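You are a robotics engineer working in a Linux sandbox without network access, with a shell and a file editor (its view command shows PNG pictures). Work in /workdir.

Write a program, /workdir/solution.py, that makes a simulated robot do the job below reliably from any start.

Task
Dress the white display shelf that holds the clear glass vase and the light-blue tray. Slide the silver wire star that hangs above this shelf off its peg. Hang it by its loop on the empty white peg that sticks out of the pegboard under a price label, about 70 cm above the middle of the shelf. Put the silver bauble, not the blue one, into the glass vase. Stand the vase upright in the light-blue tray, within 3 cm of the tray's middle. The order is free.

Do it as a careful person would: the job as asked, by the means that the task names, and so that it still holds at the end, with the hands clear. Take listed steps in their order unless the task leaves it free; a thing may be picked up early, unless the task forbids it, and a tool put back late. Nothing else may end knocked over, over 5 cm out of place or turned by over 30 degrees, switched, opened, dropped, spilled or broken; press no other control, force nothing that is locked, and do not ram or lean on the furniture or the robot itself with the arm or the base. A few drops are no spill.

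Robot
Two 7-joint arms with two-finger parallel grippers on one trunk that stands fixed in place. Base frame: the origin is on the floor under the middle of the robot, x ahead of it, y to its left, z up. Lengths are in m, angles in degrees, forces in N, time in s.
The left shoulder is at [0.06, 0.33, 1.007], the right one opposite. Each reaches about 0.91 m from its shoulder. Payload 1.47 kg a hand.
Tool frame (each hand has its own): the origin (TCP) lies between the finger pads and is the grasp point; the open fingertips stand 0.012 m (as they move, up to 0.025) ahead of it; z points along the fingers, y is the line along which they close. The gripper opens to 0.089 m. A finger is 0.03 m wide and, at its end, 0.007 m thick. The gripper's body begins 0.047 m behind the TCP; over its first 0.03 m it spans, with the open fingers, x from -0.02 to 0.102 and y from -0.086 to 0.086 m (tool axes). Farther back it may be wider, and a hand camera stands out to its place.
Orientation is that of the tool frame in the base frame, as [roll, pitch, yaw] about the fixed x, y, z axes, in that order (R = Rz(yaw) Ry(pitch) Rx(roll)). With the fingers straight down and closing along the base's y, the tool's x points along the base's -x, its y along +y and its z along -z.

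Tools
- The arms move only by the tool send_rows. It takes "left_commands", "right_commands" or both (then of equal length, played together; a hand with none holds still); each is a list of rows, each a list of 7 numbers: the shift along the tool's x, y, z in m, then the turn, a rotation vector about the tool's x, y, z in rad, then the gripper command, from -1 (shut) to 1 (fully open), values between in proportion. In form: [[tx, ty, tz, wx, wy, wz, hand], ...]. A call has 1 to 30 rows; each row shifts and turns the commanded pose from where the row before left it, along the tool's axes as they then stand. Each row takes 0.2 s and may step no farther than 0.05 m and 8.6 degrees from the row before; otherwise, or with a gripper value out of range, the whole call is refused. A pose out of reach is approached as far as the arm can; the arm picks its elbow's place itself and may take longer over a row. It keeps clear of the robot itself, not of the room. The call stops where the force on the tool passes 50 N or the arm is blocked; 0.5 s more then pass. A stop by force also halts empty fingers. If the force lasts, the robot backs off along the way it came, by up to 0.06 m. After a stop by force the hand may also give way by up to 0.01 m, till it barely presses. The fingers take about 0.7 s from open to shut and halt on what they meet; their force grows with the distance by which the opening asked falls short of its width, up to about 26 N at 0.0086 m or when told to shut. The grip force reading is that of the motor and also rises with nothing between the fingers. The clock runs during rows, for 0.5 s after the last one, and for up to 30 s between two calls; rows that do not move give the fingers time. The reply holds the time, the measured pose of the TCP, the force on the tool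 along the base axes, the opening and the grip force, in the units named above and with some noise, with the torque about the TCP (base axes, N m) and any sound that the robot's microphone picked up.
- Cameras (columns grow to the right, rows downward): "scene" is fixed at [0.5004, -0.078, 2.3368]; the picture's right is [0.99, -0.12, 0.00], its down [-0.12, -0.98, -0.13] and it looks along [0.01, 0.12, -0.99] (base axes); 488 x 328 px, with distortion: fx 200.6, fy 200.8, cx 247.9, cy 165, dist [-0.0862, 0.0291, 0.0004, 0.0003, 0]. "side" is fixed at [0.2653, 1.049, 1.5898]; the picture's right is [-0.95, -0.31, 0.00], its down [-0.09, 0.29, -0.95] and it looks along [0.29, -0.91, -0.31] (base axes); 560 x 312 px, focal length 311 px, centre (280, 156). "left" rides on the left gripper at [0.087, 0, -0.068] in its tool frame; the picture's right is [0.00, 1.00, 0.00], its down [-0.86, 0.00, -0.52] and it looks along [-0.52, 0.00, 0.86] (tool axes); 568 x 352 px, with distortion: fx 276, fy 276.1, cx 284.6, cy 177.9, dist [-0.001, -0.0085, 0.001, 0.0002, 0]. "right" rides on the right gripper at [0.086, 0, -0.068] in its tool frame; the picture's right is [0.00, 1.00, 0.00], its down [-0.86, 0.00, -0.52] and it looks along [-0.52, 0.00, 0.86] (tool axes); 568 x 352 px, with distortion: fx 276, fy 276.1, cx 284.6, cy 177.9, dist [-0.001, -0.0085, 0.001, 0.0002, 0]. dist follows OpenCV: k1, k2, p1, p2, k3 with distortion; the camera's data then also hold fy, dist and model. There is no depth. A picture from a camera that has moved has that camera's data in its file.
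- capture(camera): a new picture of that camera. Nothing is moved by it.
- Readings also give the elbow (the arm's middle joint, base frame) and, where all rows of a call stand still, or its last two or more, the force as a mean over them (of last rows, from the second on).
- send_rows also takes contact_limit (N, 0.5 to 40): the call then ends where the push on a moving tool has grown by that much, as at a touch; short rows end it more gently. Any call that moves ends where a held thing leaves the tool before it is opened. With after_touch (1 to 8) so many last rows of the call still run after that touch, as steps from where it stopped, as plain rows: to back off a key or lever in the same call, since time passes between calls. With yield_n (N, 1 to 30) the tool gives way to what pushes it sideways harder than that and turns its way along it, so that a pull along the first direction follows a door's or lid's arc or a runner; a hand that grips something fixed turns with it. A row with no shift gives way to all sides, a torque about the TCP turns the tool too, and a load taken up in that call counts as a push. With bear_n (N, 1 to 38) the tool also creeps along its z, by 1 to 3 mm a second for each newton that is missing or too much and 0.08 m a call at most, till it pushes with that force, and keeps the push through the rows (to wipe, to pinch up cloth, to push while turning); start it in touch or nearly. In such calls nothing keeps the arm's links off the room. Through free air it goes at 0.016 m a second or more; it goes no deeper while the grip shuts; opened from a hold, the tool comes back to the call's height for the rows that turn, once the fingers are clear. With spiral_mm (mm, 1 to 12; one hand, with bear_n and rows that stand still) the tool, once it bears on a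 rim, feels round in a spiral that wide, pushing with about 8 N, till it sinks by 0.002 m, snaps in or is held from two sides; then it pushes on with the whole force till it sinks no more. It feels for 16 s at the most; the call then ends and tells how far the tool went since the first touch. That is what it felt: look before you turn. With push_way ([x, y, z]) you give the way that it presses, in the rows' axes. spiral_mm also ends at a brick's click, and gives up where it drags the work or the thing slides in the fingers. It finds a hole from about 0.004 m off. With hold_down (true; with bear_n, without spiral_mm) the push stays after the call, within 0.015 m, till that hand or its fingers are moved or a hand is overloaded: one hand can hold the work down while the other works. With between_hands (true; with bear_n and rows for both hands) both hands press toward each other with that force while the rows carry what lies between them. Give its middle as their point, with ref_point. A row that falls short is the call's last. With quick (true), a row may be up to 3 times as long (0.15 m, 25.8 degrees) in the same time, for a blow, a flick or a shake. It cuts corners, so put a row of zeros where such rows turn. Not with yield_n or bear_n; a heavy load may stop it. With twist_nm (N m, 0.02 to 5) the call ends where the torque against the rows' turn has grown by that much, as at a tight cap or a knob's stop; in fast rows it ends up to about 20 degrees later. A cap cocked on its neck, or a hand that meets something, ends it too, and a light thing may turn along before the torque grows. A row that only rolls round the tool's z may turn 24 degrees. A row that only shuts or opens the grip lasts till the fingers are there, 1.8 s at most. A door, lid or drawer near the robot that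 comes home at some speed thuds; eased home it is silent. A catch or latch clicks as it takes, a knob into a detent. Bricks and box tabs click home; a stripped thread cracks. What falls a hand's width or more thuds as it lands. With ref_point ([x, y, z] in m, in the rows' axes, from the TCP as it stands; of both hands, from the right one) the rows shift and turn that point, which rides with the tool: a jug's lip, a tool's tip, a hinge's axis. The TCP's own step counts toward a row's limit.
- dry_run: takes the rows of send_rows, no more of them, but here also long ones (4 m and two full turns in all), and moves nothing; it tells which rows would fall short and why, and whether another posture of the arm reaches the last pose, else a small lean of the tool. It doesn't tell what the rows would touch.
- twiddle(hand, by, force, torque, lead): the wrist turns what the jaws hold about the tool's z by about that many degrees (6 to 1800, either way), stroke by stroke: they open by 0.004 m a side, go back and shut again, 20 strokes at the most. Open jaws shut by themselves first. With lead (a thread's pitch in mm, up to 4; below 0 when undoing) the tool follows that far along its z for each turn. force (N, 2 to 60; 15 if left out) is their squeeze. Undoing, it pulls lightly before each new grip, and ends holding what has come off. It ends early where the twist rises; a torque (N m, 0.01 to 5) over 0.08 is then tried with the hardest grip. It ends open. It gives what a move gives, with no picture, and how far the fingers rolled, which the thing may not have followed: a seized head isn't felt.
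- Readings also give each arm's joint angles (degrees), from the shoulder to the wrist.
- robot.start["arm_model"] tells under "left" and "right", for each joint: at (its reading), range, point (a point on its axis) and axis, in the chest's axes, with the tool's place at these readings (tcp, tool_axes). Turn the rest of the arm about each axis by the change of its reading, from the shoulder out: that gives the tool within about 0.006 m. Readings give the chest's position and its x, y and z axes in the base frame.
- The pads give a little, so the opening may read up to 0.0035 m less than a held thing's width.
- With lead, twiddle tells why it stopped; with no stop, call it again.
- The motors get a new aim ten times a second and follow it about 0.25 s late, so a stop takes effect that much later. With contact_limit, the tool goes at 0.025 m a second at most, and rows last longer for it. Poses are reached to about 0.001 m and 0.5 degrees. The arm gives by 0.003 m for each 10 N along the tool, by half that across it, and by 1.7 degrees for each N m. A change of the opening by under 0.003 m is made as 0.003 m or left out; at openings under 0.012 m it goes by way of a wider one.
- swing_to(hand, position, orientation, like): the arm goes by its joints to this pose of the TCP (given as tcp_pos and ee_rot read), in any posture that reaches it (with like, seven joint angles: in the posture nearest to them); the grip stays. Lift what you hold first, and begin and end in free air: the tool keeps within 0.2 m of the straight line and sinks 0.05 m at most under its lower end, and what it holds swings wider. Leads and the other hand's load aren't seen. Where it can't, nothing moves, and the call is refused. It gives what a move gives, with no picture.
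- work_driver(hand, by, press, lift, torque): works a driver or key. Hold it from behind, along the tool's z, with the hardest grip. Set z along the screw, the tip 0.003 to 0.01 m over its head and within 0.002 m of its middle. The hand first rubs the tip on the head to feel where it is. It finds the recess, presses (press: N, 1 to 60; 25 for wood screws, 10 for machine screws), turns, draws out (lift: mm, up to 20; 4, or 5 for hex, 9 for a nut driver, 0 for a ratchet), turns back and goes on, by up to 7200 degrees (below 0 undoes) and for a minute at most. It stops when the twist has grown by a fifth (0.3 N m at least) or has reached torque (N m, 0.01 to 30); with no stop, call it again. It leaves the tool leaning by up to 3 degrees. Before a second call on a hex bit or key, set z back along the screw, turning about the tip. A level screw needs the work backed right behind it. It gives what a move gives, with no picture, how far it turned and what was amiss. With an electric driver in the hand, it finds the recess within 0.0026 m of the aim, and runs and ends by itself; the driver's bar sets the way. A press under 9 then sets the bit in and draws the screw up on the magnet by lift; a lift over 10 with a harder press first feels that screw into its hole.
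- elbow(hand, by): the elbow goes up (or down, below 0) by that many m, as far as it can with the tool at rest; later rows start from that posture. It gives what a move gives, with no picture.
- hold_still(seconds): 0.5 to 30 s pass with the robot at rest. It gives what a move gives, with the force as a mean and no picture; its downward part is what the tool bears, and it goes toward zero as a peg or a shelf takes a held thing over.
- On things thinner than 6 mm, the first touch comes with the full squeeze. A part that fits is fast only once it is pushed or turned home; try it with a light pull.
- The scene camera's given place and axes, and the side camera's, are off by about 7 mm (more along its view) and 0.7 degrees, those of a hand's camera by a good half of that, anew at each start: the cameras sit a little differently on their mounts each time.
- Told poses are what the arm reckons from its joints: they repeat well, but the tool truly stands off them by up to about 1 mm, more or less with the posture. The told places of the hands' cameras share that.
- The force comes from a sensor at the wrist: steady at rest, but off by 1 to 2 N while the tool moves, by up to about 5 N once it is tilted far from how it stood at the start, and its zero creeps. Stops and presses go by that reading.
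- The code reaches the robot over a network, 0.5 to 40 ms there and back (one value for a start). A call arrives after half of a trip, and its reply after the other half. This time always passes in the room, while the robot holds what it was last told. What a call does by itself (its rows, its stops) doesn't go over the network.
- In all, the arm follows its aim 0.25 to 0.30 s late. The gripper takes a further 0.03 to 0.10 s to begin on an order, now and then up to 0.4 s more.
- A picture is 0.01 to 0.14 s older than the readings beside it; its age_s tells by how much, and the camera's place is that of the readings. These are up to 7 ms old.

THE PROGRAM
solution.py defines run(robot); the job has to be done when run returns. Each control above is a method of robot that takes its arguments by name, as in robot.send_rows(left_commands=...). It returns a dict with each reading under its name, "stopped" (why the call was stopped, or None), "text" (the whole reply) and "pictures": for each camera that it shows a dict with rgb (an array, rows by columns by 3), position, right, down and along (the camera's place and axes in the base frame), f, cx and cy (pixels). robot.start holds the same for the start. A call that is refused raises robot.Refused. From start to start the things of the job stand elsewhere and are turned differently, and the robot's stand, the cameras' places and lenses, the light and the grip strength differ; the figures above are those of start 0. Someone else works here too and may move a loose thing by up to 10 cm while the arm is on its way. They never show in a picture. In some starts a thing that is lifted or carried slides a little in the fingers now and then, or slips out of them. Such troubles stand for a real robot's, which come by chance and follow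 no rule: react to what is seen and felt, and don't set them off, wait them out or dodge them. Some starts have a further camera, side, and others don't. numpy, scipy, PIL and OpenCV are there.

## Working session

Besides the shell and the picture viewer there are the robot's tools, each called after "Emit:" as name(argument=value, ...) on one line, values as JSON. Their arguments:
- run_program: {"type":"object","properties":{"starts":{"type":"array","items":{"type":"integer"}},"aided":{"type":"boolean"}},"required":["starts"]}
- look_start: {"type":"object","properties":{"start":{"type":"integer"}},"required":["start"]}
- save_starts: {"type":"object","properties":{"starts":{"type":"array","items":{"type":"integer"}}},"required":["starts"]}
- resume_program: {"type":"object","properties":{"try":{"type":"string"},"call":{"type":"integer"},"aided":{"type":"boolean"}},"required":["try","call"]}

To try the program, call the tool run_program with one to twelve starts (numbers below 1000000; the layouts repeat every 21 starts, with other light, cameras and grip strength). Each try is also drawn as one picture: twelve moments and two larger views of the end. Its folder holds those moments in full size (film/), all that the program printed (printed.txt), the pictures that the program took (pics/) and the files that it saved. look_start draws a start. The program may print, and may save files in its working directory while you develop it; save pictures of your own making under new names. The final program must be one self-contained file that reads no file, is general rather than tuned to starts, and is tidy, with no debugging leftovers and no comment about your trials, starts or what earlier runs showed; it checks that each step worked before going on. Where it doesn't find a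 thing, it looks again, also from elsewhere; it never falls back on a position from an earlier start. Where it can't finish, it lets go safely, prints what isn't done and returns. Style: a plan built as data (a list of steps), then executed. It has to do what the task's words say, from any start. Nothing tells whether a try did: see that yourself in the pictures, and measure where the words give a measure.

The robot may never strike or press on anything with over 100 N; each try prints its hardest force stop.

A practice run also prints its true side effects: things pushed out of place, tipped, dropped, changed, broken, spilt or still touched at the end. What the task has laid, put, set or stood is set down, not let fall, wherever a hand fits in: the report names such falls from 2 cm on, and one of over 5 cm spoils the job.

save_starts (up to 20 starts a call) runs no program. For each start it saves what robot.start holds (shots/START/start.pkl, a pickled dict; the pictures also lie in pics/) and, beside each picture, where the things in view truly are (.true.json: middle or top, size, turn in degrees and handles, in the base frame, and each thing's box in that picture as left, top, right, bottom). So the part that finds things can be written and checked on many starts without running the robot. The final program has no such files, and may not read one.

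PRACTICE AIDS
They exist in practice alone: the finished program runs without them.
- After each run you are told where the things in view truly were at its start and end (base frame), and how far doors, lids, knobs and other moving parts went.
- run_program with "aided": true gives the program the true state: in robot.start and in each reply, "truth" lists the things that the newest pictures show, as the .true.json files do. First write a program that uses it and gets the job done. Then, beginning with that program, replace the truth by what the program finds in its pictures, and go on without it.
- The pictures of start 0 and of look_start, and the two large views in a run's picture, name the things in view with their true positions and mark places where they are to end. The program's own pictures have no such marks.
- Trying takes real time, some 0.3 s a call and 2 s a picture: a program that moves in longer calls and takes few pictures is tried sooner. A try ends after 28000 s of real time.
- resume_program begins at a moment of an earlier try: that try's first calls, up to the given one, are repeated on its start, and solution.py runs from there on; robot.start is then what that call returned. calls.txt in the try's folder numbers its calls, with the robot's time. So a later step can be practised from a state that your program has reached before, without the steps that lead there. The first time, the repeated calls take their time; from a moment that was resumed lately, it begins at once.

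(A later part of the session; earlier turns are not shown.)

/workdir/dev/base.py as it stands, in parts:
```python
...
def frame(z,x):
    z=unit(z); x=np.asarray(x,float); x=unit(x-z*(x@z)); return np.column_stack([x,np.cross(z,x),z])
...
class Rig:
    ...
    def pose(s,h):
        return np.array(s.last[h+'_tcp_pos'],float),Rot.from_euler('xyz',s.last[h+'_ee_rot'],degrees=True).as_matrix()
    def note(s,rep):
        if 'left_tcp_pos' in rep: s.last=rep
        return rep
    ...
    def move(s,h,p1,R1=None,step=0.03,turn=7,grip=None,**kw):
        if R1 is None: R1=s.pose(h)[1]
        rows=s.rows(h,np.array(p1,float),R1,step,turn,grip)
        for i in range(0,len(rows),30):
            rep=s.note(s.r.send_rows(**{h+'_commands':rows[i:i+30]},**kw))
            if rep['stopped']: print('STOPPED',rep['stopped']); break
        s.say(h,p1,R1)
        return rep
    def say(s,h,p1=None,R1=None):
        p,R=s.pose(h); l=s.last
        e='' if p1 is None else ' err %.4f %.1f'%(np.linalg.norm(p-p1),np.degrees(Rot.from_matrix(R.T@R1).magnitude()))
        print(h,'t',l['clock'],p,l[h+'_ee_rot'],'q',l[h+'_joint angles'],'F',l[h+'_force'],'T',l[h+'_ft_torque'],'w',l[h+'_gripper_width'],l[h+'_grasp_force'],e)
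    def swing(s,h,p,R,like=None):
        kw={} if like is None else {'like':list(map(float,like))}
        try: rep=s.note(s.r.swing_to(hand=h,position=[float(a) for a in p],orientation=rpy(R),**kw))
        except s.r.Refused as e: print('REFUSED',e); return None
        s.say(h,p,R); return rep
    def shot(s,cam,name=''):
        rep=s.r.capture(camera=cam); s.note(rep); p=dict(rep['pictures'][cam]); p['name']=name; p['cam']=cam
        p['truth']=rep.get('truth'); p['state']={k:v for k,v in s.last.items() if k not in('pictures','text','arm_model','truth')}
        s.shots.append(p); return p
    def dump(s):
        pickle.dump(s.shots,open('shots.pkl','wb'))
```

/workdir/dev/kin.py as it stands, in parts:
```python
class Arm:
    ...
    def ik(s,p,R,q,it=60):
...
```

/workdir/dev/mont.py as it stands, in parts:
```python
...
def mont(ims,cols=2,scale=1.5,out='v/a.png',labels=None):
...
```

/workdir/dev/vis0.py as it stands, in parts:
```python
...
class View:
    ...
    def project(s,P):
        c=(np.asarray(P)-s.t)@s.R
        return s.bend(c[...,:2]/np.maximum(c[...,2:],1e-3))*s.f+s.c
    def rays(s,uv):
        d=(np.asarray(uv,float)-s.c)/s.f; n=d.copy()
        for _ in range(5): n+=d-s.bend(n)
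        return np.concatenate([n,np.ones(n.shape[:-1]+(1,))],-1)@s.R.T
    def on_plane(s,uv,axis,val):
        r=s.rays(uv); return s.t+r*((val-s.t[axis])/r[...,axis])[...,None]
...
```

View /workdir/v/a.png

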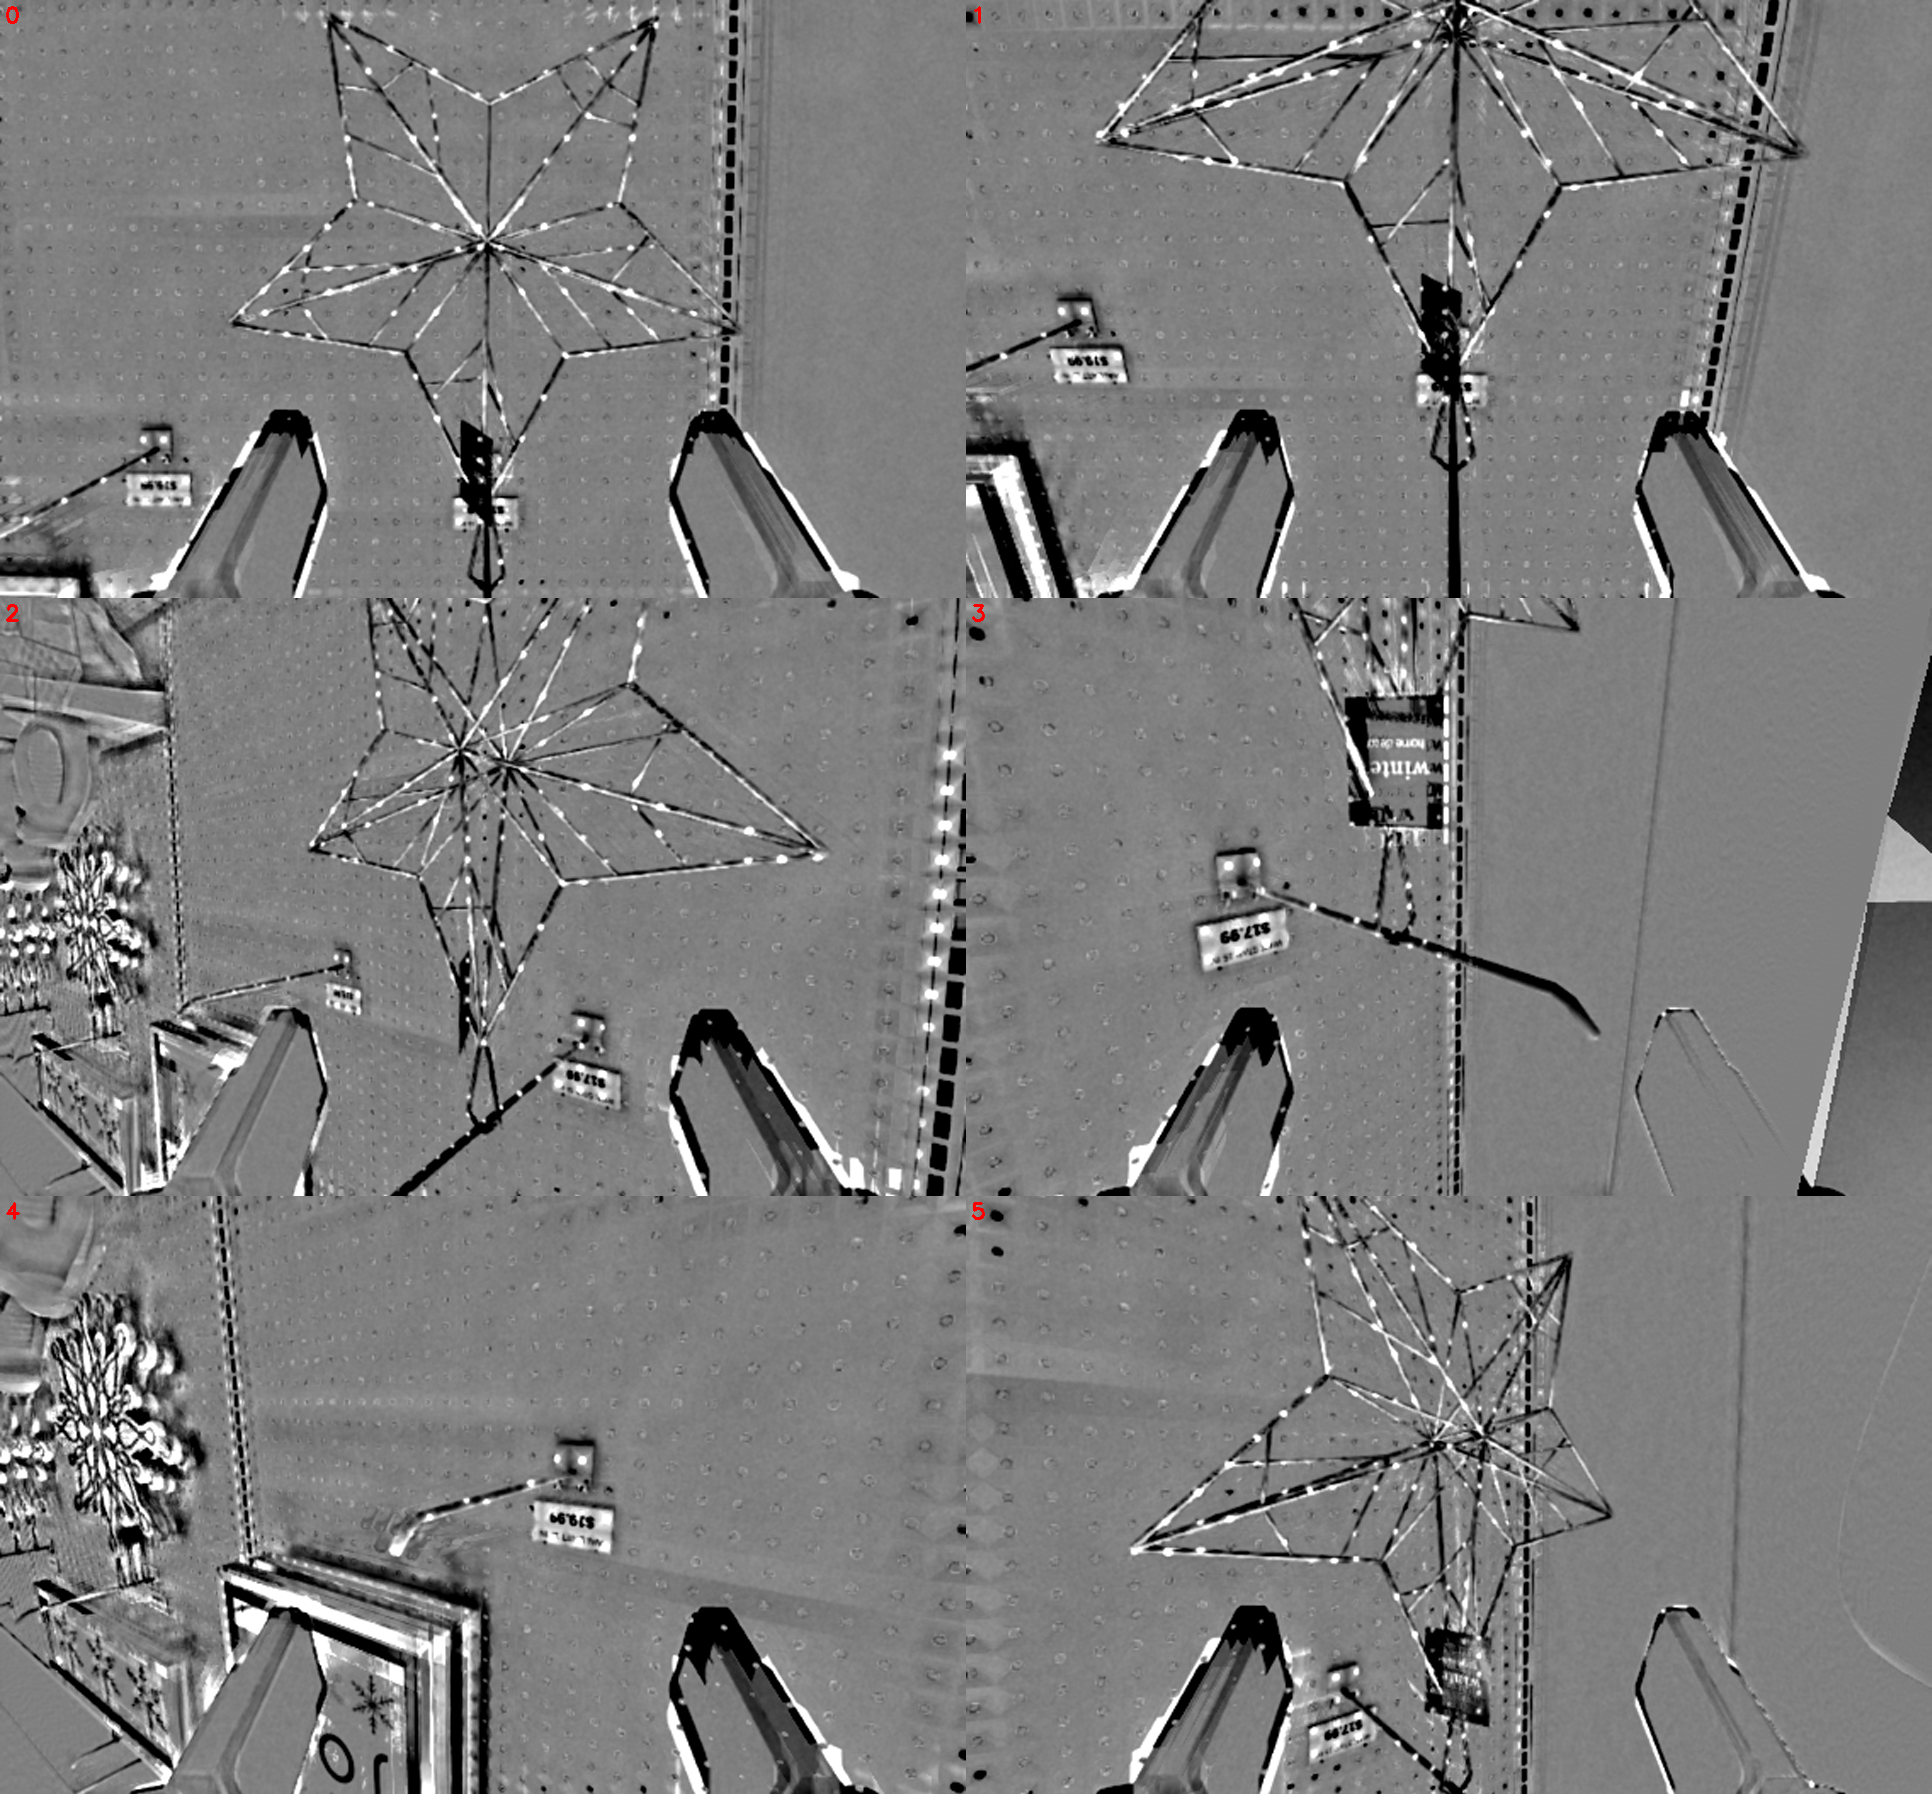

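```bash
cd /workdir; cat > dev/tri.py <<'E'
import sys; sys.path.insert(0,'/workdir/dev')
from vis0 import *; from mont import mont
np.set_printoptions(precision=4,suppress=True,linewidth=200)
sh=pickle.load(open('runs/004_start0/shots.pkl','rb')); sh3=pickle.load(open('runs/003_start0/shots.pkl','rb')); M=pickle.load(open('dev/mount0.pkl','rb'))
def tri(obs):
    A=np.zeros((3,3));b=np.zeros(3)
    for v,uv in obs:
        r=v.rays(uv); r/=np.linalg.norm(r); Q=np.eye(3)-np.outer(r,r); A+=Q;b+=Q@v.t
    P=np.linalg.solve(A,b); return P,np.array([np.linalg.norm(v.project(P)-uv) for v,uv in obs])
def pick(vs,cols,scale,pts):
    W,H=round(568*scale),round(352*scale)
    return tri([(vs[int(y//H)*cols+int(x//W)],(np.array([x%W,y%H])+0.5)/scale-0.5) for x,y in pts])
E
cat > dev/t3.py <<'E'
from tri import *
vs=[View(sh[i],M['left']) for i in [0,1,2,7,9,8]]
for n,p in dict(tipR=[(233,322),(1099,137),(312,849),(1132,1551)],tipL=[(738,329),(1803,154),(826,855),(1611,1514)],lowL=[(655,18),(1570,1254)],
 iuR=[(408,353),(1346,182),(418,875),(1383,1561)],iuL=[(565,355),(1561,185),(561,883),(1512,1547)],ilR=[(356,200),(385,729),(1327,1375)],ilL=[(620,204),(632,683),(1551,1409)],ib=[(490,102),(1461,1293)],
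 hubF=[(461,753),(1482,1432)],hubB=[(505,765),(1440,1444)],looptop=[(1453,470),(486,1128),(1396,938)],shR=[(1431,455),(468,1112),(1379,922)],shL=[(1475,457),(499,1117),(1414,921)],
 base1=[(586,1041),(1244,881),(1343,1693)],base2=[(157,450),(1079,322),(343,964),(573,1474)]).items():
    print(n,*pick(vs,2,1.7,p))
print('apex',vs[2].on_plane((np.array([484,1043-598])+.5)/1.7-.5,0,0.596))
for n,k,p in [('bend1',3,(1555-966,987-598)),('tip1',3,(1598-966,1036-598))]: print(n,vs[k].on_plane((np.array(p)+.5)/1.7-.5,1,0.384))
for n,k,p in [('bend2',4,(418,1517-1196)),('tip2',4,(396,1553-1196))]: print(n,vs[k].on_plane((np.array(p)+.5)/1.7-.5,1,-0.011))
# zoomed crops
o=[]
for p,(x,y) in [(sh3[2],(284,130)),(sh3[4],(284,130)),(sh[4],(284,170)),(sh[6],(284,200))]:
    o.append(p['rgb'][max(0,y-150):max(0,y-150)+300,x-120:x+120])
mont(o,4,2)
E
cd dev; ln -sfn ../runs runs; ln -sfn . dev; python3 t3.py
```

```text
tipR [0.599  0.1887 1.2817] [1.6339 2.8542 0.2575 2.8394]
tipL [0.601  0.5752 1.288 ] [1.9373 1.0309 2.3363 0.4999]
lowL [0.5962 0.5044 1.0607] [0.5117 0.4334]
iuR [0.5959 0.3227 1.3039] [0.7112 0.3406 0.3826 0.3369]
iuL [0.5981 0.4412 1.3061] [0.4411 1.3229 0.8935 0.7346]
ilR [0.5975 0.2866 1.1892] [1.0178 0.7529 0.3698]
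ilL [0.5964 0.4819 1.1935] [0.7352 0.776  0.4024]
ib [0.5944 0.3851 1.1206] [0.1933 0.2008]
hubF [0.5695 0.3829 1.222 ] [2.2893 2.1012]
hubB [0.6199 0.3851 1.2244] [0.7117 0.6562]
looptop [0.5971 0.3834 1.4874] [2.0583 1.049  1.1304]
shR [0.5942 0.3695 1.4753] [1.565  1.6983 2.6716]
shL [0.5959 0.3962 1.4771] [1.6396 2.7805 1.4514]
base1 [0.7949 0.3825 1.4844] [0.5651 1.7787 1.4563]
base2 [ 0.7988 -0.0152  1.4545] [0.5082 0.5021 1.4226 1.2828]
apex [0.596  0.3834 1.4225]
bend1 [0.4936 0.384  1.4838]
tip1 [0.4726 0.384  1.4989]
bend2 [ 0.5794 -0.011   1.4538]
tip2 [ 0.5623 -0.011   1.469 ]
```

View /workdir/v/a.png

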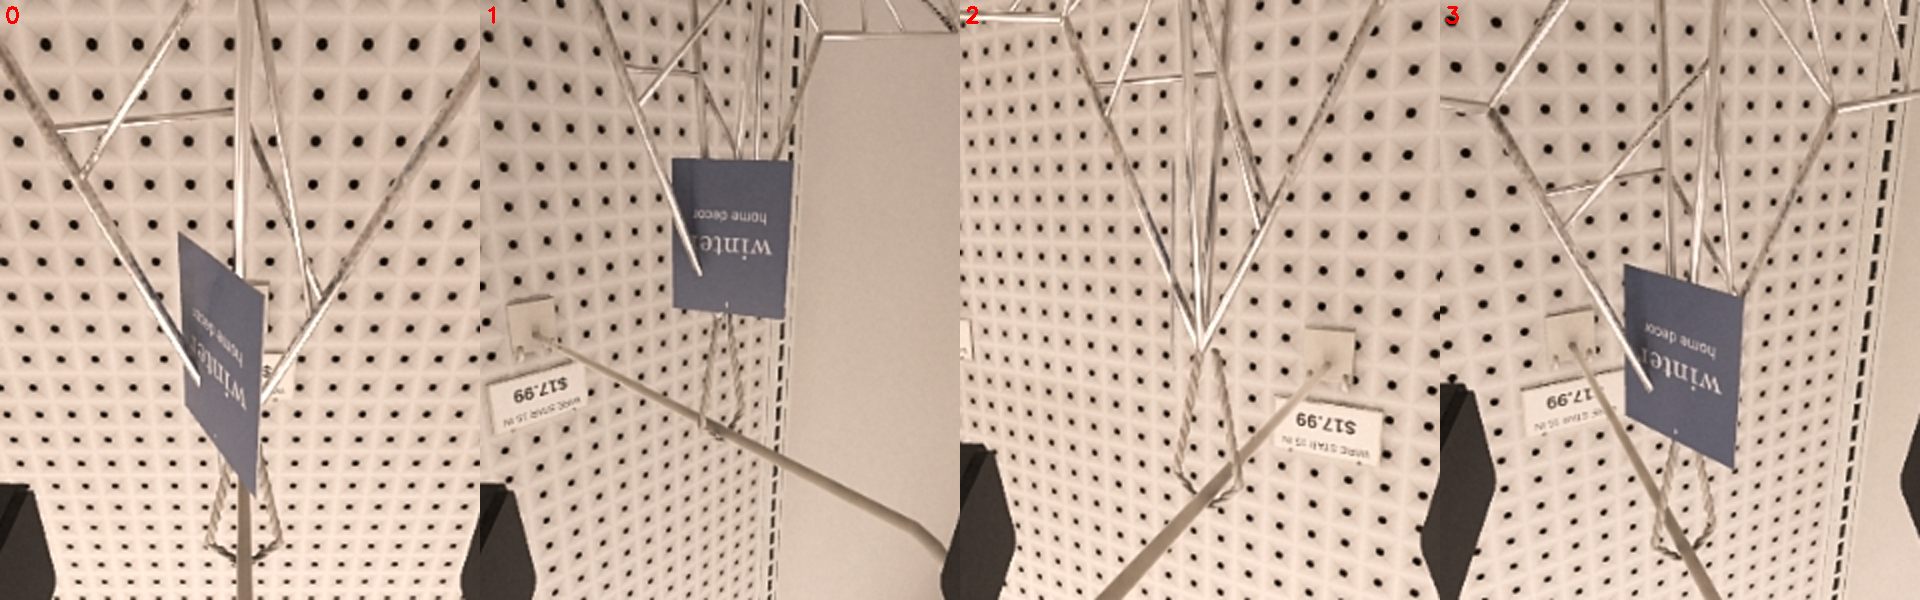

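```bash
cd /workdir/dev; cat > t4.py <<'E'
from tri import *
vs=[View(p,M['left']) for p in [sh3[2],sh3[4],sh[4],sh[6]]]; oy=[0,0,20,50]
def pk(pts): return tri([(vs[x//480],(np.array([x%480,y])+.5)/2-.5+[164,oy[x//480]]) for x,y in pts])
for n,p in dict(a0=[(58,131),(628,69),(1098,86),(1550,194)],a1=[(235,110),(698,73),(1215,73),(1662,171)],b0=[(81,177),(639,105),(1109,115),(1566,222)],c0=[(315,312),(1262,220),(1733,290)],
  t1=[(178,232),(672,157),(1624,264)],t2=[(264,295),(793,161),(1743,294)],t3=[(185,406),(673,307),(1626,416)],t4=[(256,497),(784,319),(1734,470)]).items(): print(n,*pk(p))
print('b1',vs[3].on_plane((np.array([1710-1440,65])+.5)/2-.5+[164,50],1,0.3835))
print('d1',vs[0].on_plane((np.array([243,118])+.5)/2-.5+[164,0],0,0.607))
o=[]
V=np.array([0.557,-0.455,0.9])
for p in [sh3[8],sh3[9],sh3[11],sh[17],sh[18],sh[21],sh[22],sh[24]]:
    v=View(p,M['right']); c=v.project(V).astype(int); x0=int(np.clip(c[0]-120,0,568-240)); y0=int(np.clip(c[1]-150,0,52)); print(x0,y0)
    g=v.gray[y0:y0+300,x0:x0+240]; g=g-cv2.GaussianBlur(g,(0,0),6); o.append(np.clip(128+g*6,0,255).astype(np.uint8))
mont(o,4,2)
E
python3 t4.py
```

```text
a0 [0.5959 0.3366 1.3298] [0.4688 0.6713 0.8108 0.8923]
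a1 [0.6089 0.3792 1.3267] [1.4973 1.2432 1.018  0.7647]
b0 [0.5964 0.3409 1.3403] [1.7321 0.1776 0.8642 2.43  ]
c0 [0.5978 0.4031 1.3771] [4.9559 3.3588 6.5384]
t1 [0.6062 0.3631 1.3584] [0.8185 0.9731 0.4408]
t2 [0.5635 0.3869 1.3586] [1.0843 0.0836 0.7956]
t3 [0.606  0.3619 1.4203] [0.693  0.9326 0.4939]
t4 [0.5629 0.3857 1.4206] [0.4021 0.5976 0.8668]
b1 [0.5819 0.3835 1.2924]
d1 [0.607  0.3821 1.3283]
164 12
154 0
166 27
165 28
165 28
166 26
162 28
166 27
```

View /workdir/v/a.png

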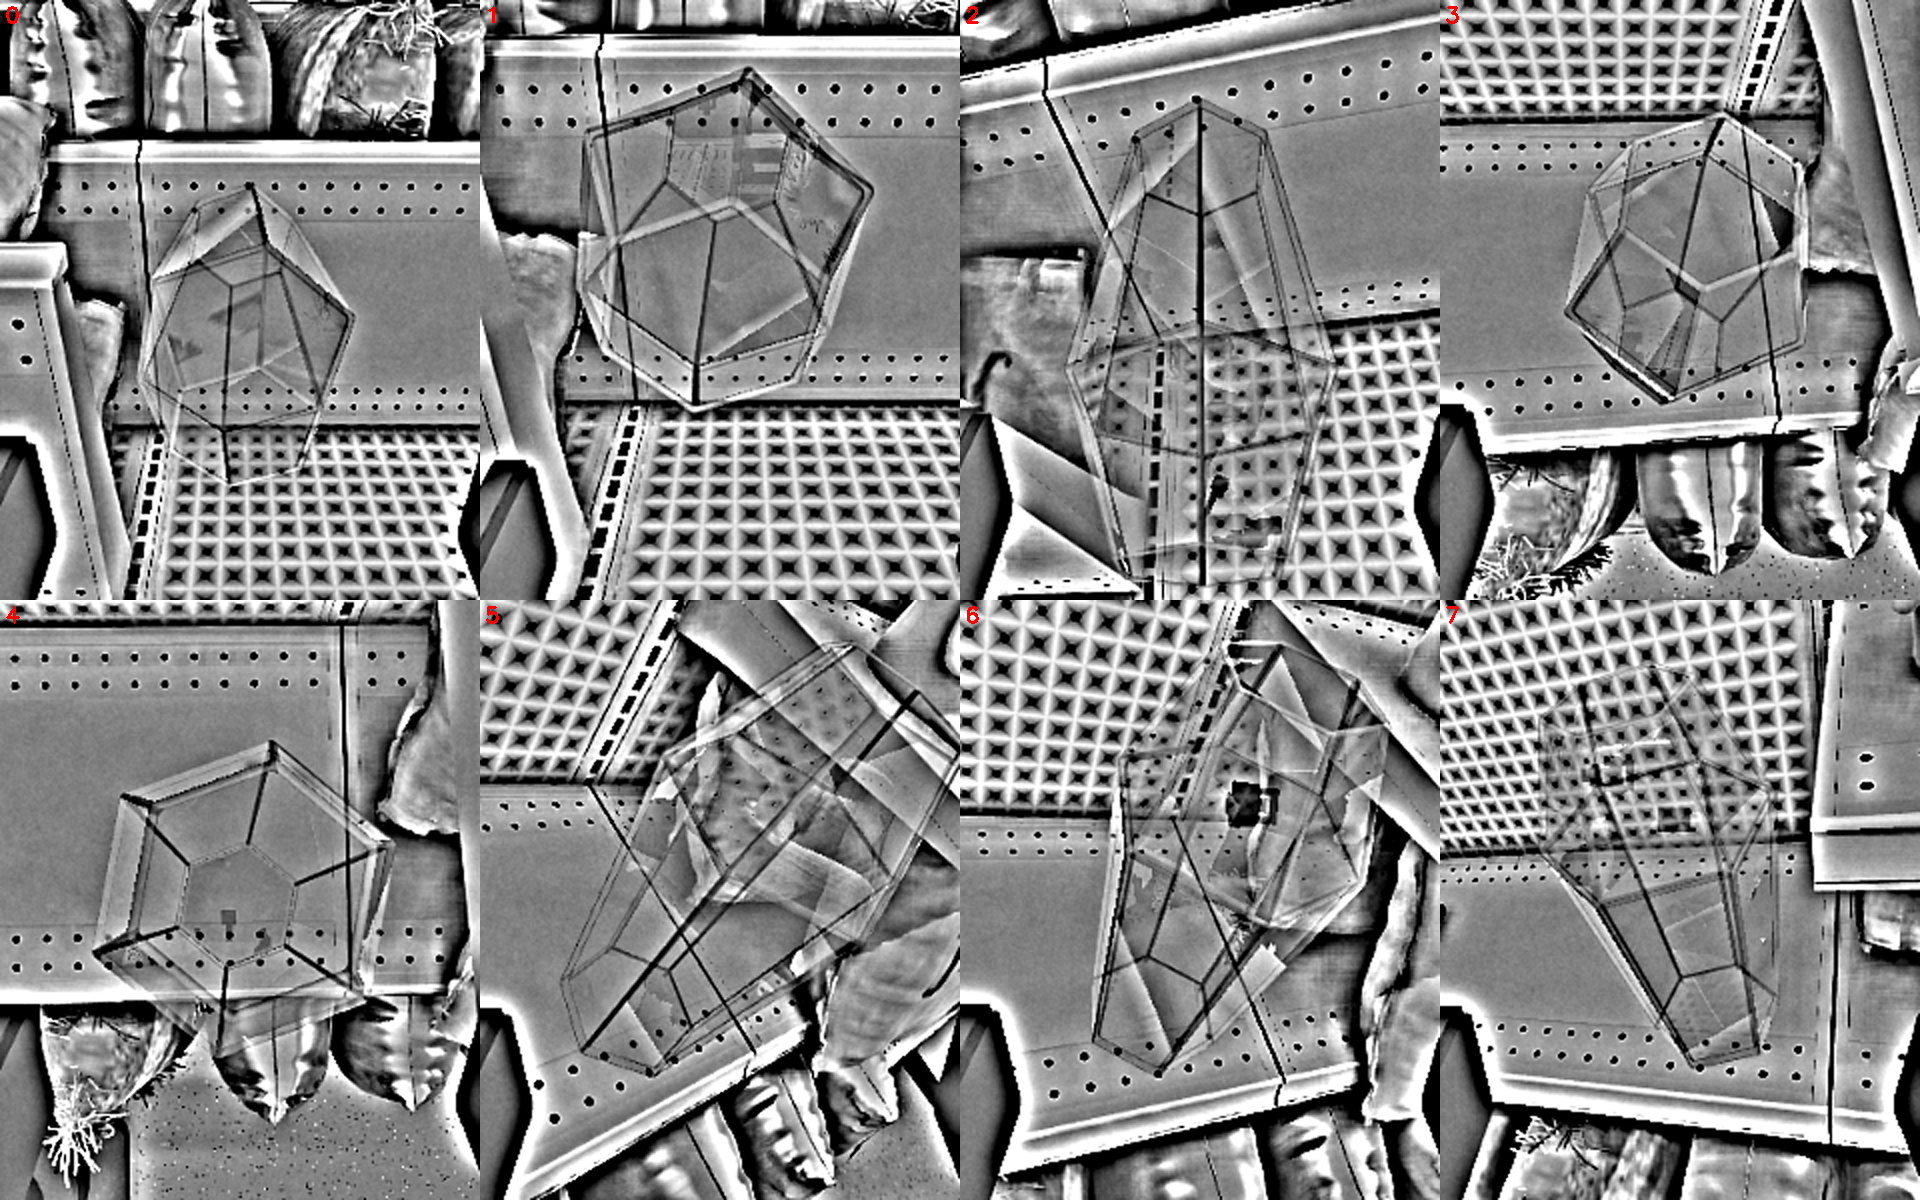

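```bash
cd /workdir/dev; cat > t5.py <<'E'
from tri import *
vs=[View(p,M['right']) for p in [sh3[8],sh3[9],sh3[11],sh[17],sh[18],sh[21],sh[22],sh[24]]]
org=[(164,12),(154,0),(166,27),(165,28),(165,28),(166,26),(162,28),(166,27)]
def pk(pts): return tri([(vs[x//480+4*(y//600)],(np.array([x%480,y%600])+.5)/2-.5+org[x//480+4*(y//600)]) for x,y in pts])
for n,p in dict(base169=[(251,186),(1199,99),(1693,1065)],belly169=[(748,69),(267,243),(1200,322),(1675,399)],rim169=[(737,202),(262,368),(1703,288),(218,1055)],floor=[(231,287),(715,221),(1200,215),(249,843)],
  belly_in=[(697,365),(225,431),(1202,457),(1707,155)],rim=[(231,484),(695,409),(1725,113),(272,742)],belly109=[(355,317),(874,189),(1335,364),(1565,313)]).items():
    P,e=pk(p); d=P[:2]-[0.557,-0.455]; print(n,P,e,np.hypot(*d),np.degrees(np.arctan2(d[1],d[0])),P[2]-0.76)
print(vs[4].on_plane([[100,28+12],[280,28+12],[100,28+200],[280,28+199]],2,0.76))
print(vs[1].on_plane([[154+62,18],[154+62,100]],2,0.76))
v=vs[0]; print('penguin shelf',v.on_plane(np.array([[333,229],[378,556]])/1.7,2,1.012))
E
python3 t5.py
```

```text
base169 [ 0.5061 -0.4456  0.7673] [0.6086 0.9712 0.6622] 0.05174350906562941 169.5431313031444 0.007268090992302301
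belly169 [ 0.4833 -0.4406  0.9674] [0.6542 0.4276 0.4572 0.5152] 0.07508885672329432 168.91313176332616 0.20742584485524873
rim169 [ 0.5098 -0.445   1.0626] [4.5773 3.5386 2.3126 4.502 ] 0.04824961838601621 168.06757603260905 0.3026411878164461
floor [ 0.6085 -0.4658  0.7693] [0.3211 0.4614 0.2443 0.3345] 0.05264062423795935 -11.805425349731395 0.009272913498543534
belly_in [ 0.6252 -0.4681  0.9699] [0.5991 0.5614 0.1786 1.2069] 0.06942319022858011 -10.906611211144916 0.20987512505629513
rim [ 0.6067 -0.4639  1.0373] [1.6459 1.919  3.6975 2.8173] 0.050479987352481825 -10.204413335025789 0.2773434005412312
belly109 [ 0.5328 -0.3838  0.9665] [0.3648 1.0637 0.6887 0.586 ] 0.07519256726453655 108.80668841443659 0.2065186739723377
[[ 0.8018 -0.1492  0.76  ]
 [ 0.7982 -0.4548  0.76  ]
 [ 0.4844 -0.1496  0.76  ]
 [ 0.4789 -0.4484  0.76  ]]
[[ 0.4745 -0.5425  0.76  ]
 [ 0.5935 -0.5574  0.76  ]]
penguin shelf [[ 0.4668 -0.5452  1.012 ]
 [ 0.7997 -0.5562  1.012 ]]
```

```bash
cd /workdir/dev; cat > t6.py <<'E'
from tri import *
vs=[View(p,M['right']) for p in [sh3[8],sh3[9],sh3[10],sh[17],sh[18],sh[19]]]
def ring(r,z,yaw=169): a=np.radians(yaw+60*np.arange(6)); return np.c_[0.557+r*np.cos(a),-0.455+r*np.sin(a),np.full(6,0.76+z)]
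o=[];S=4
for v in vs:
    c=v.project([0.557,-0.455,1.0]).astype(int); x0=int(np.clip(c[0]-80,0,568-160)); y0=int(np.clip(c[1]-85,0,352-170))
    g=v.gray[y0:y0+170,x0:x0+160]; g=g-cv2.GaussianBlur(g,(0,0),6); im=cv2.resize(np.dstack([np.clip(128+g*6,0,255).astype(np.uint8)]*3),None,fx=S,fy=S,interpolation=cv2.INTER_CUBIC)
    for r,z,col in [(0.056,0,(255,0,0)),(0.0515,0.009,(0,255,0)),(0.076,0.208,(255,0,0)),(0.071,0.208,(0,255,0)),(0.053,0.289,(255,0,0)),(0.048,0.289,(0,255,0))]:
        for p in (v.project(ring(r,z))-[x0,y0]+.5)*S-.5: cv2.circle(im,tuple(np.round(p).astype(int)),2,col,-1)
    o.append(im)
mont(o,3,1)
E
python3 t6.py
```

```text
(no output)
```

View /workdir/v/a.png

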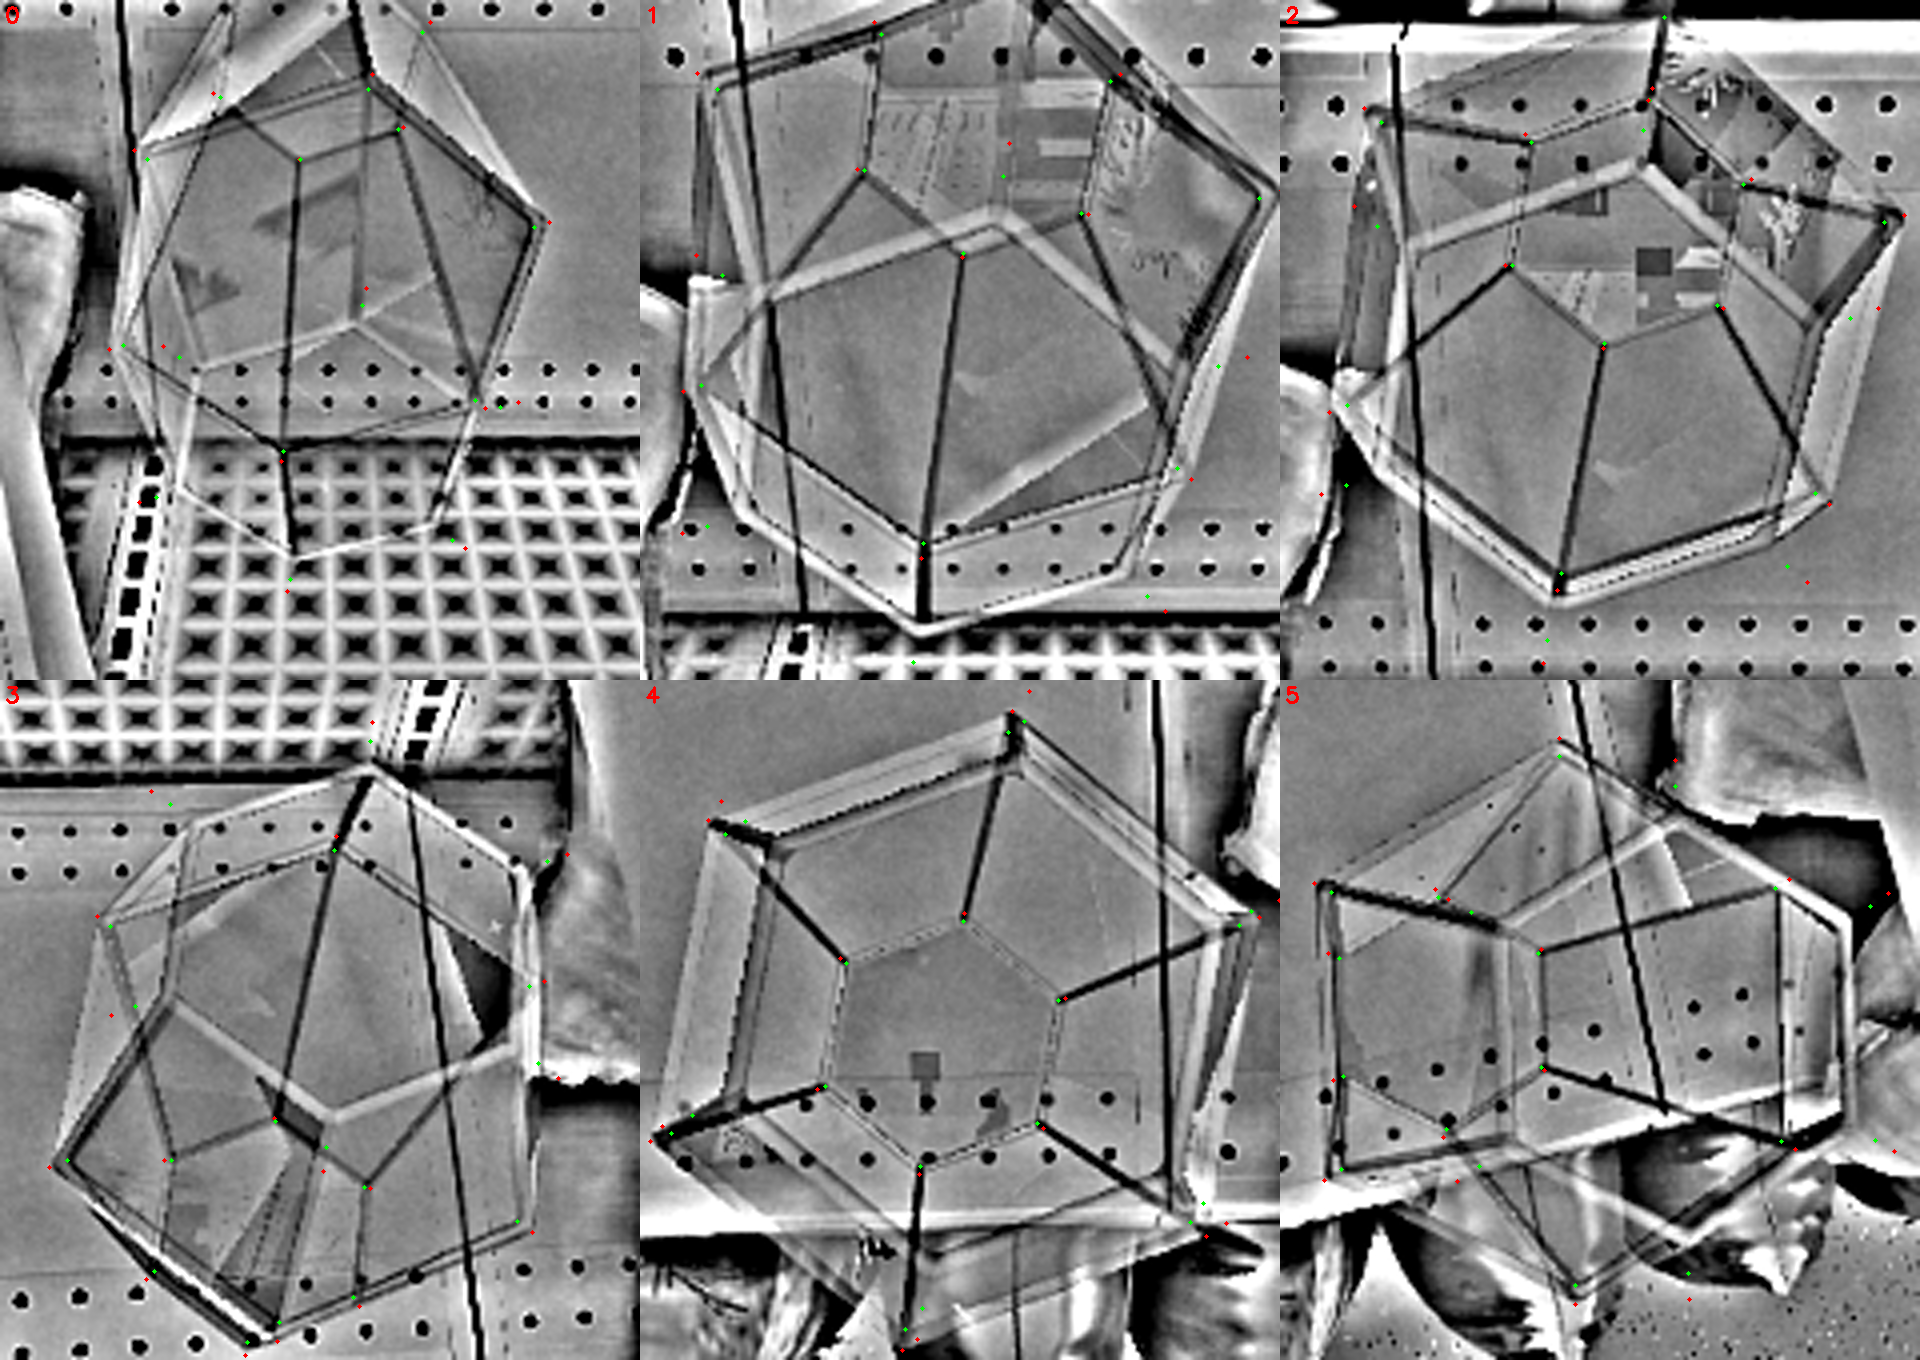

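```bash
cd /workdir/dev; cat > t7.py <<'E'
from tri import *
vs=[View(p,M['right']) for p in [sh3[8],sh3[9],sh3[10],sh[17],sh[18],sh[19]]]
org=[]
for v in vs:
    c=v.project([0.557,-0.455,1.0]).astype(int); org.append((int(np.clip(c[0]-80,0,568-160)),int(np.clip(c[1]-85,0,352-170))))
def pk(pts): return tri([(vs[x//640+3*(y//680)],(np.array([x%640,y%680])+.5)/4-.5+org[x//640+3*(y//680)]) for x,y in pts])
for n,p in dict(mid169=[(356,322),(998,216),(1644,167),(333,1119)],mid_11=[(296,557),(923,634),(1563,601),(371,768)],mid229=[(197,372),(760,290),(1408,243),(527,1046)],mid49=[(436,526),(1124,570),(1775,540),(190,826)]).items():
    P,e=pk(p); d=P[:2]-[0.557,-0.455]; print(n,P,e,np.hypot(*d),np.degrees(np.arctan2(d[1],d[0])),P[2]-0.76)
def ring(r,z,yaw=169): a=np.radians(yaw+60*np.arange(6)); return np.c_[0.557+r*np.cos(a),-0.455+r*np.sin(a),np.full(6,0.76+z)]
# radial brightness profile across each rim side
for v in vs[1:]:
    rs=np.arange(0.034,0.050,0.001); out=[]
    for r in rs:
        A=ring(r,0.289); B=np.roll(A,1,0); t=np.linspace(.2,.8,15)[:,None,None]; uv=v.project(A*t+B*(1-t))
        out.append(np.median(ndi.map_coordinates(v.gray,[uv[...,1],uv[...,0]],order=1),0))
    out=np.array(out); print(np.round((out-np.median(out,0)).T).astype(int)[[0,1,3,4]])
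print(rs)
E
python3 t7.py
```

```text
mid169 [ 0.5158 -0.4468  1.0485] [0.4955 0.7069 1.773  1.3705] 0.042033797400960596 168.7406323772588 0.2885086482545547
mid_11 [ 0.5957 -0.4621  1.0499] [0.934  1.0831 1.6218 1.5709] 0.03938586500713141 -10.416022168885172 0.28986993485144863
mid229 [ 0.5273 -0.486   1.0532] [0.4661 2.5939 1.4645 2.465 ] 0.042885328626138565 -133.76338395054742 0.29320265617435215
mid49 [ 0.5829 -0.4228  1.0492] [0.7695 1.0249 2.0854 0.0795] 0.04128598422231788 51.19723588576262 0.28922708375836703
[[ -1   1   1   1   1   1  -3  -1   8   8   4  -3  -4  -2  -2  -2]
 [ -5  -4  -4  -5  -5  -4  -8   4  10  10   3   0   0   0   0   0]
 [ 21  19  19  17   6   4  14   9  -4 -18 -21 -22 -21 -25 -29 -30]
 [ 12  12  12  12   7   6  14  13  -6 -33 -34 -37 -40 -41 -40 -37]]
[[ -7  -3   5   6   4   6   3  -3   8   9   4  -7  -5  -8  -6  -7]
 [  0   0   0   1   1   1  -5   2  11   9   3  -2  -1  -1  -1   0]
 [  0   0  13  23  21  12  19  17   6  -2  -3  -4  -4  -6  -8 -10]
 [ -4 -10   7  16  17   8  12  11   2  -1   0   0   0  -1  -1  -1]]
[[  0   0   0   0   0  -1   1  10   9   6   0  -1   0   0  -1   0]
 [  0   0   0   0   0  -1  -4   6  12  10   5   2   1  -1  -2  -1]
 [  8   8   8   7   5  -2   2   9   2 -14 -29 -28 -31 -32 -35 -38]
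 [ 10  10   9  10   5   1  10   9  -1 -12 -23 -27 -28 -31 -27 -28]]
[[  5   6   6   6   6   3  -7   2   3  -2 -10 -11  -8 -10  -8 -10]
 [  6   7   7   7   8   3  -9  -1   3   1  -3  -3  -4  -7  -6  -5]
 [  1   1   1   1   0   0   1   7   3  -5  -2  -6  -5  -7 -20 -11]
 [ -2  -2  -2  -2  -2  -3   2   5  -3  -9   9  12  11   9  11  12]]
[[-30 -28 -27 -23 -20 -19 -10   3   9   6   0   1   0   3   2   3]
 [ -6 -12 -16 -17 -29 -22  -9   1   6   4   2   3   4   2   2  -1]
 [  6   5   4   2   2  -2   4   8   4  -8 -28 -36 -37 -39 -41 -43]
 [  4   3   2   3   0   0   5   7   2  -7 -12  -5  -5  -6  -5  -6]]
[0.034 0.035 0.036 0.037 0.038 0.039 0.04  0.041 0.042 0.043 0.044 0.045 0.046 0.047 0.048 0.049]
```

```bash
cd /workdir; cat >> dev/kin.py <<'E'
def best_ik(arm,p,R,near=None,n=25):
    rng=np.random.default_rng(0); out=[]
    sh=arm.pt[0]; az=np.arctan2(p[1]-sh[1],p[0]-sh[0])*arm.ax[0][2]
    seeds=[np.array([az,-0.3,0,1.8,0,1.2,a]) for a in(-2,0,2)]+[rng.uniform(arm.lo,arm.hi)*0.8 for _ in range(n)]
    for q in seeds[:3] if near is None else [np.radians(near)]:
        q=arm.ik(p,R,q)
        if q is not None: out.append((np.abs(q[[2,4]]).sum()+0.3*abs(q[6]),q))
    return np.degrees(min(out,key=lambda a:a[0])[1]) if out else None
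def grip(g,h,w,n=4):
    g.grip[h]=float(np.clip(w/0.089*2-1,-1,1)); rep=g.note(g.r.send_rows(**{h+'_commands':[[0,0,0,0,0,0,g.grip[h]]]*n})); g.say(h); return rep
def truth(g,cam='scene'):
    t=g.r.capture(camera=cam).get('truth') or []
    for a in t:
        if a['name'] in('wire star','round bauble','faceted glass vase'): print('   ',a['name'],a['centre'],a['yaw'],a['tilt'],a['foot_top_z'])
    return {a['name']:a for a in t}
E
cat > dev/e3.py <<'E'
def run(robot):
    g=Rig(robot); A={h:Arm(robot.start,h) for h in('left','right')}
    T={a['name']:a for a in robot.start['truth']}
    V=np.array(T['faceted glass vase']['centre']); tray=np.array(T['weighing tray floor']['top']); B=np.array(T['round bauble']['centre']); B[2]=0.79
    phi=np.radians(19); e=np.array([np.cos(phi),np.sin(phi),0]); Z=np.array([0,0,1.]); al=np.radians(18.9)
    n=np.cos(al)*e+np.sin(al)*Z; d=np.sin(al)*e-np.cos(al)*Z
    R=np.column_stack([np.cross(-n,d),-n,d]); print('tool x',R[:,0])
    p=np.array([V[0],V[1],1.049])+0.0364*e+0.008*d
    q=best_ik(A['right'],p-0.08*d,R); print(q)
    g.swing('right',p-0.08*d,R,q); g.shot('right','pre'); grip(g,'right',0.03)
    g.move('right',p,R,step=0.01,contact_limit=4); g.shot('right','in')
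    grip(g,'right',0,6); truth(g); g.shot('right','shut')
    g.move('right',p+[0,0,0.03],R,step=0.005); print(robot.hold_still(seconds=1)['text']); truth(g); g.shot('right','up'); g.shot('side')
    p2=p+np.r_[tray[:2]-V[:2],0.03]
    g.move('right',p2,R,step=0.02); truth(g); g.shot('right','over')
    g.move('right',p2-[0,0,0.034],R,step=0.004,contact_limit=5); truth(g)
    grip(g,'right',0.03); g.move('right',g.pose('right')[0]-0.08*d,R,step=0.015); V=np.array(truth(g)['faceted glass vase']['centre'])
    g.move('right',[0.45,-0.4,1.15],R)
    # bauble with the left hand
    R=frame([0.6,-0.45,-0.7],[0,0,1]); z=R[:,2]
    g.move('left',[0.33,0.33,1.1])
    p=np.array([0.42,0.25,0.98]); q=best_ik(A['left'],p,R); print(q); g.swing('left',p,R,q); g.shot('left')
    g.move('left',B-0.09*z,R); g.shot('left','pre')
    g.move('left',B-0.005*z,R,step=0.01,contact_limit=4); g.shot('left','in')
    grip(g,'left',0,6); truth(g); g.shot('left','shut')
    g.move('left',B+[0,0,0.32],R); truth(g)
    p=np.array([V[0],V[1],1.049+0.035])-0.005*z
    g.move('left',p+[0,0,0.03],R); g.shot('left','over'); g.move('left',p,R,step=0.005,contact_limit=3); truth(g); g.shot('left','low');  g.shot('side')
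    print(grip(g,'left',0.075,8)['text']); truth(g); g.shot('left','done')
    g.move('left',p-0.1*z,R); truth(g); g.shot('left')
    g.dump()
E
cat dev/base.py dev/kin.py dev/e3.py > solution.py
```

```text
(no output)
```

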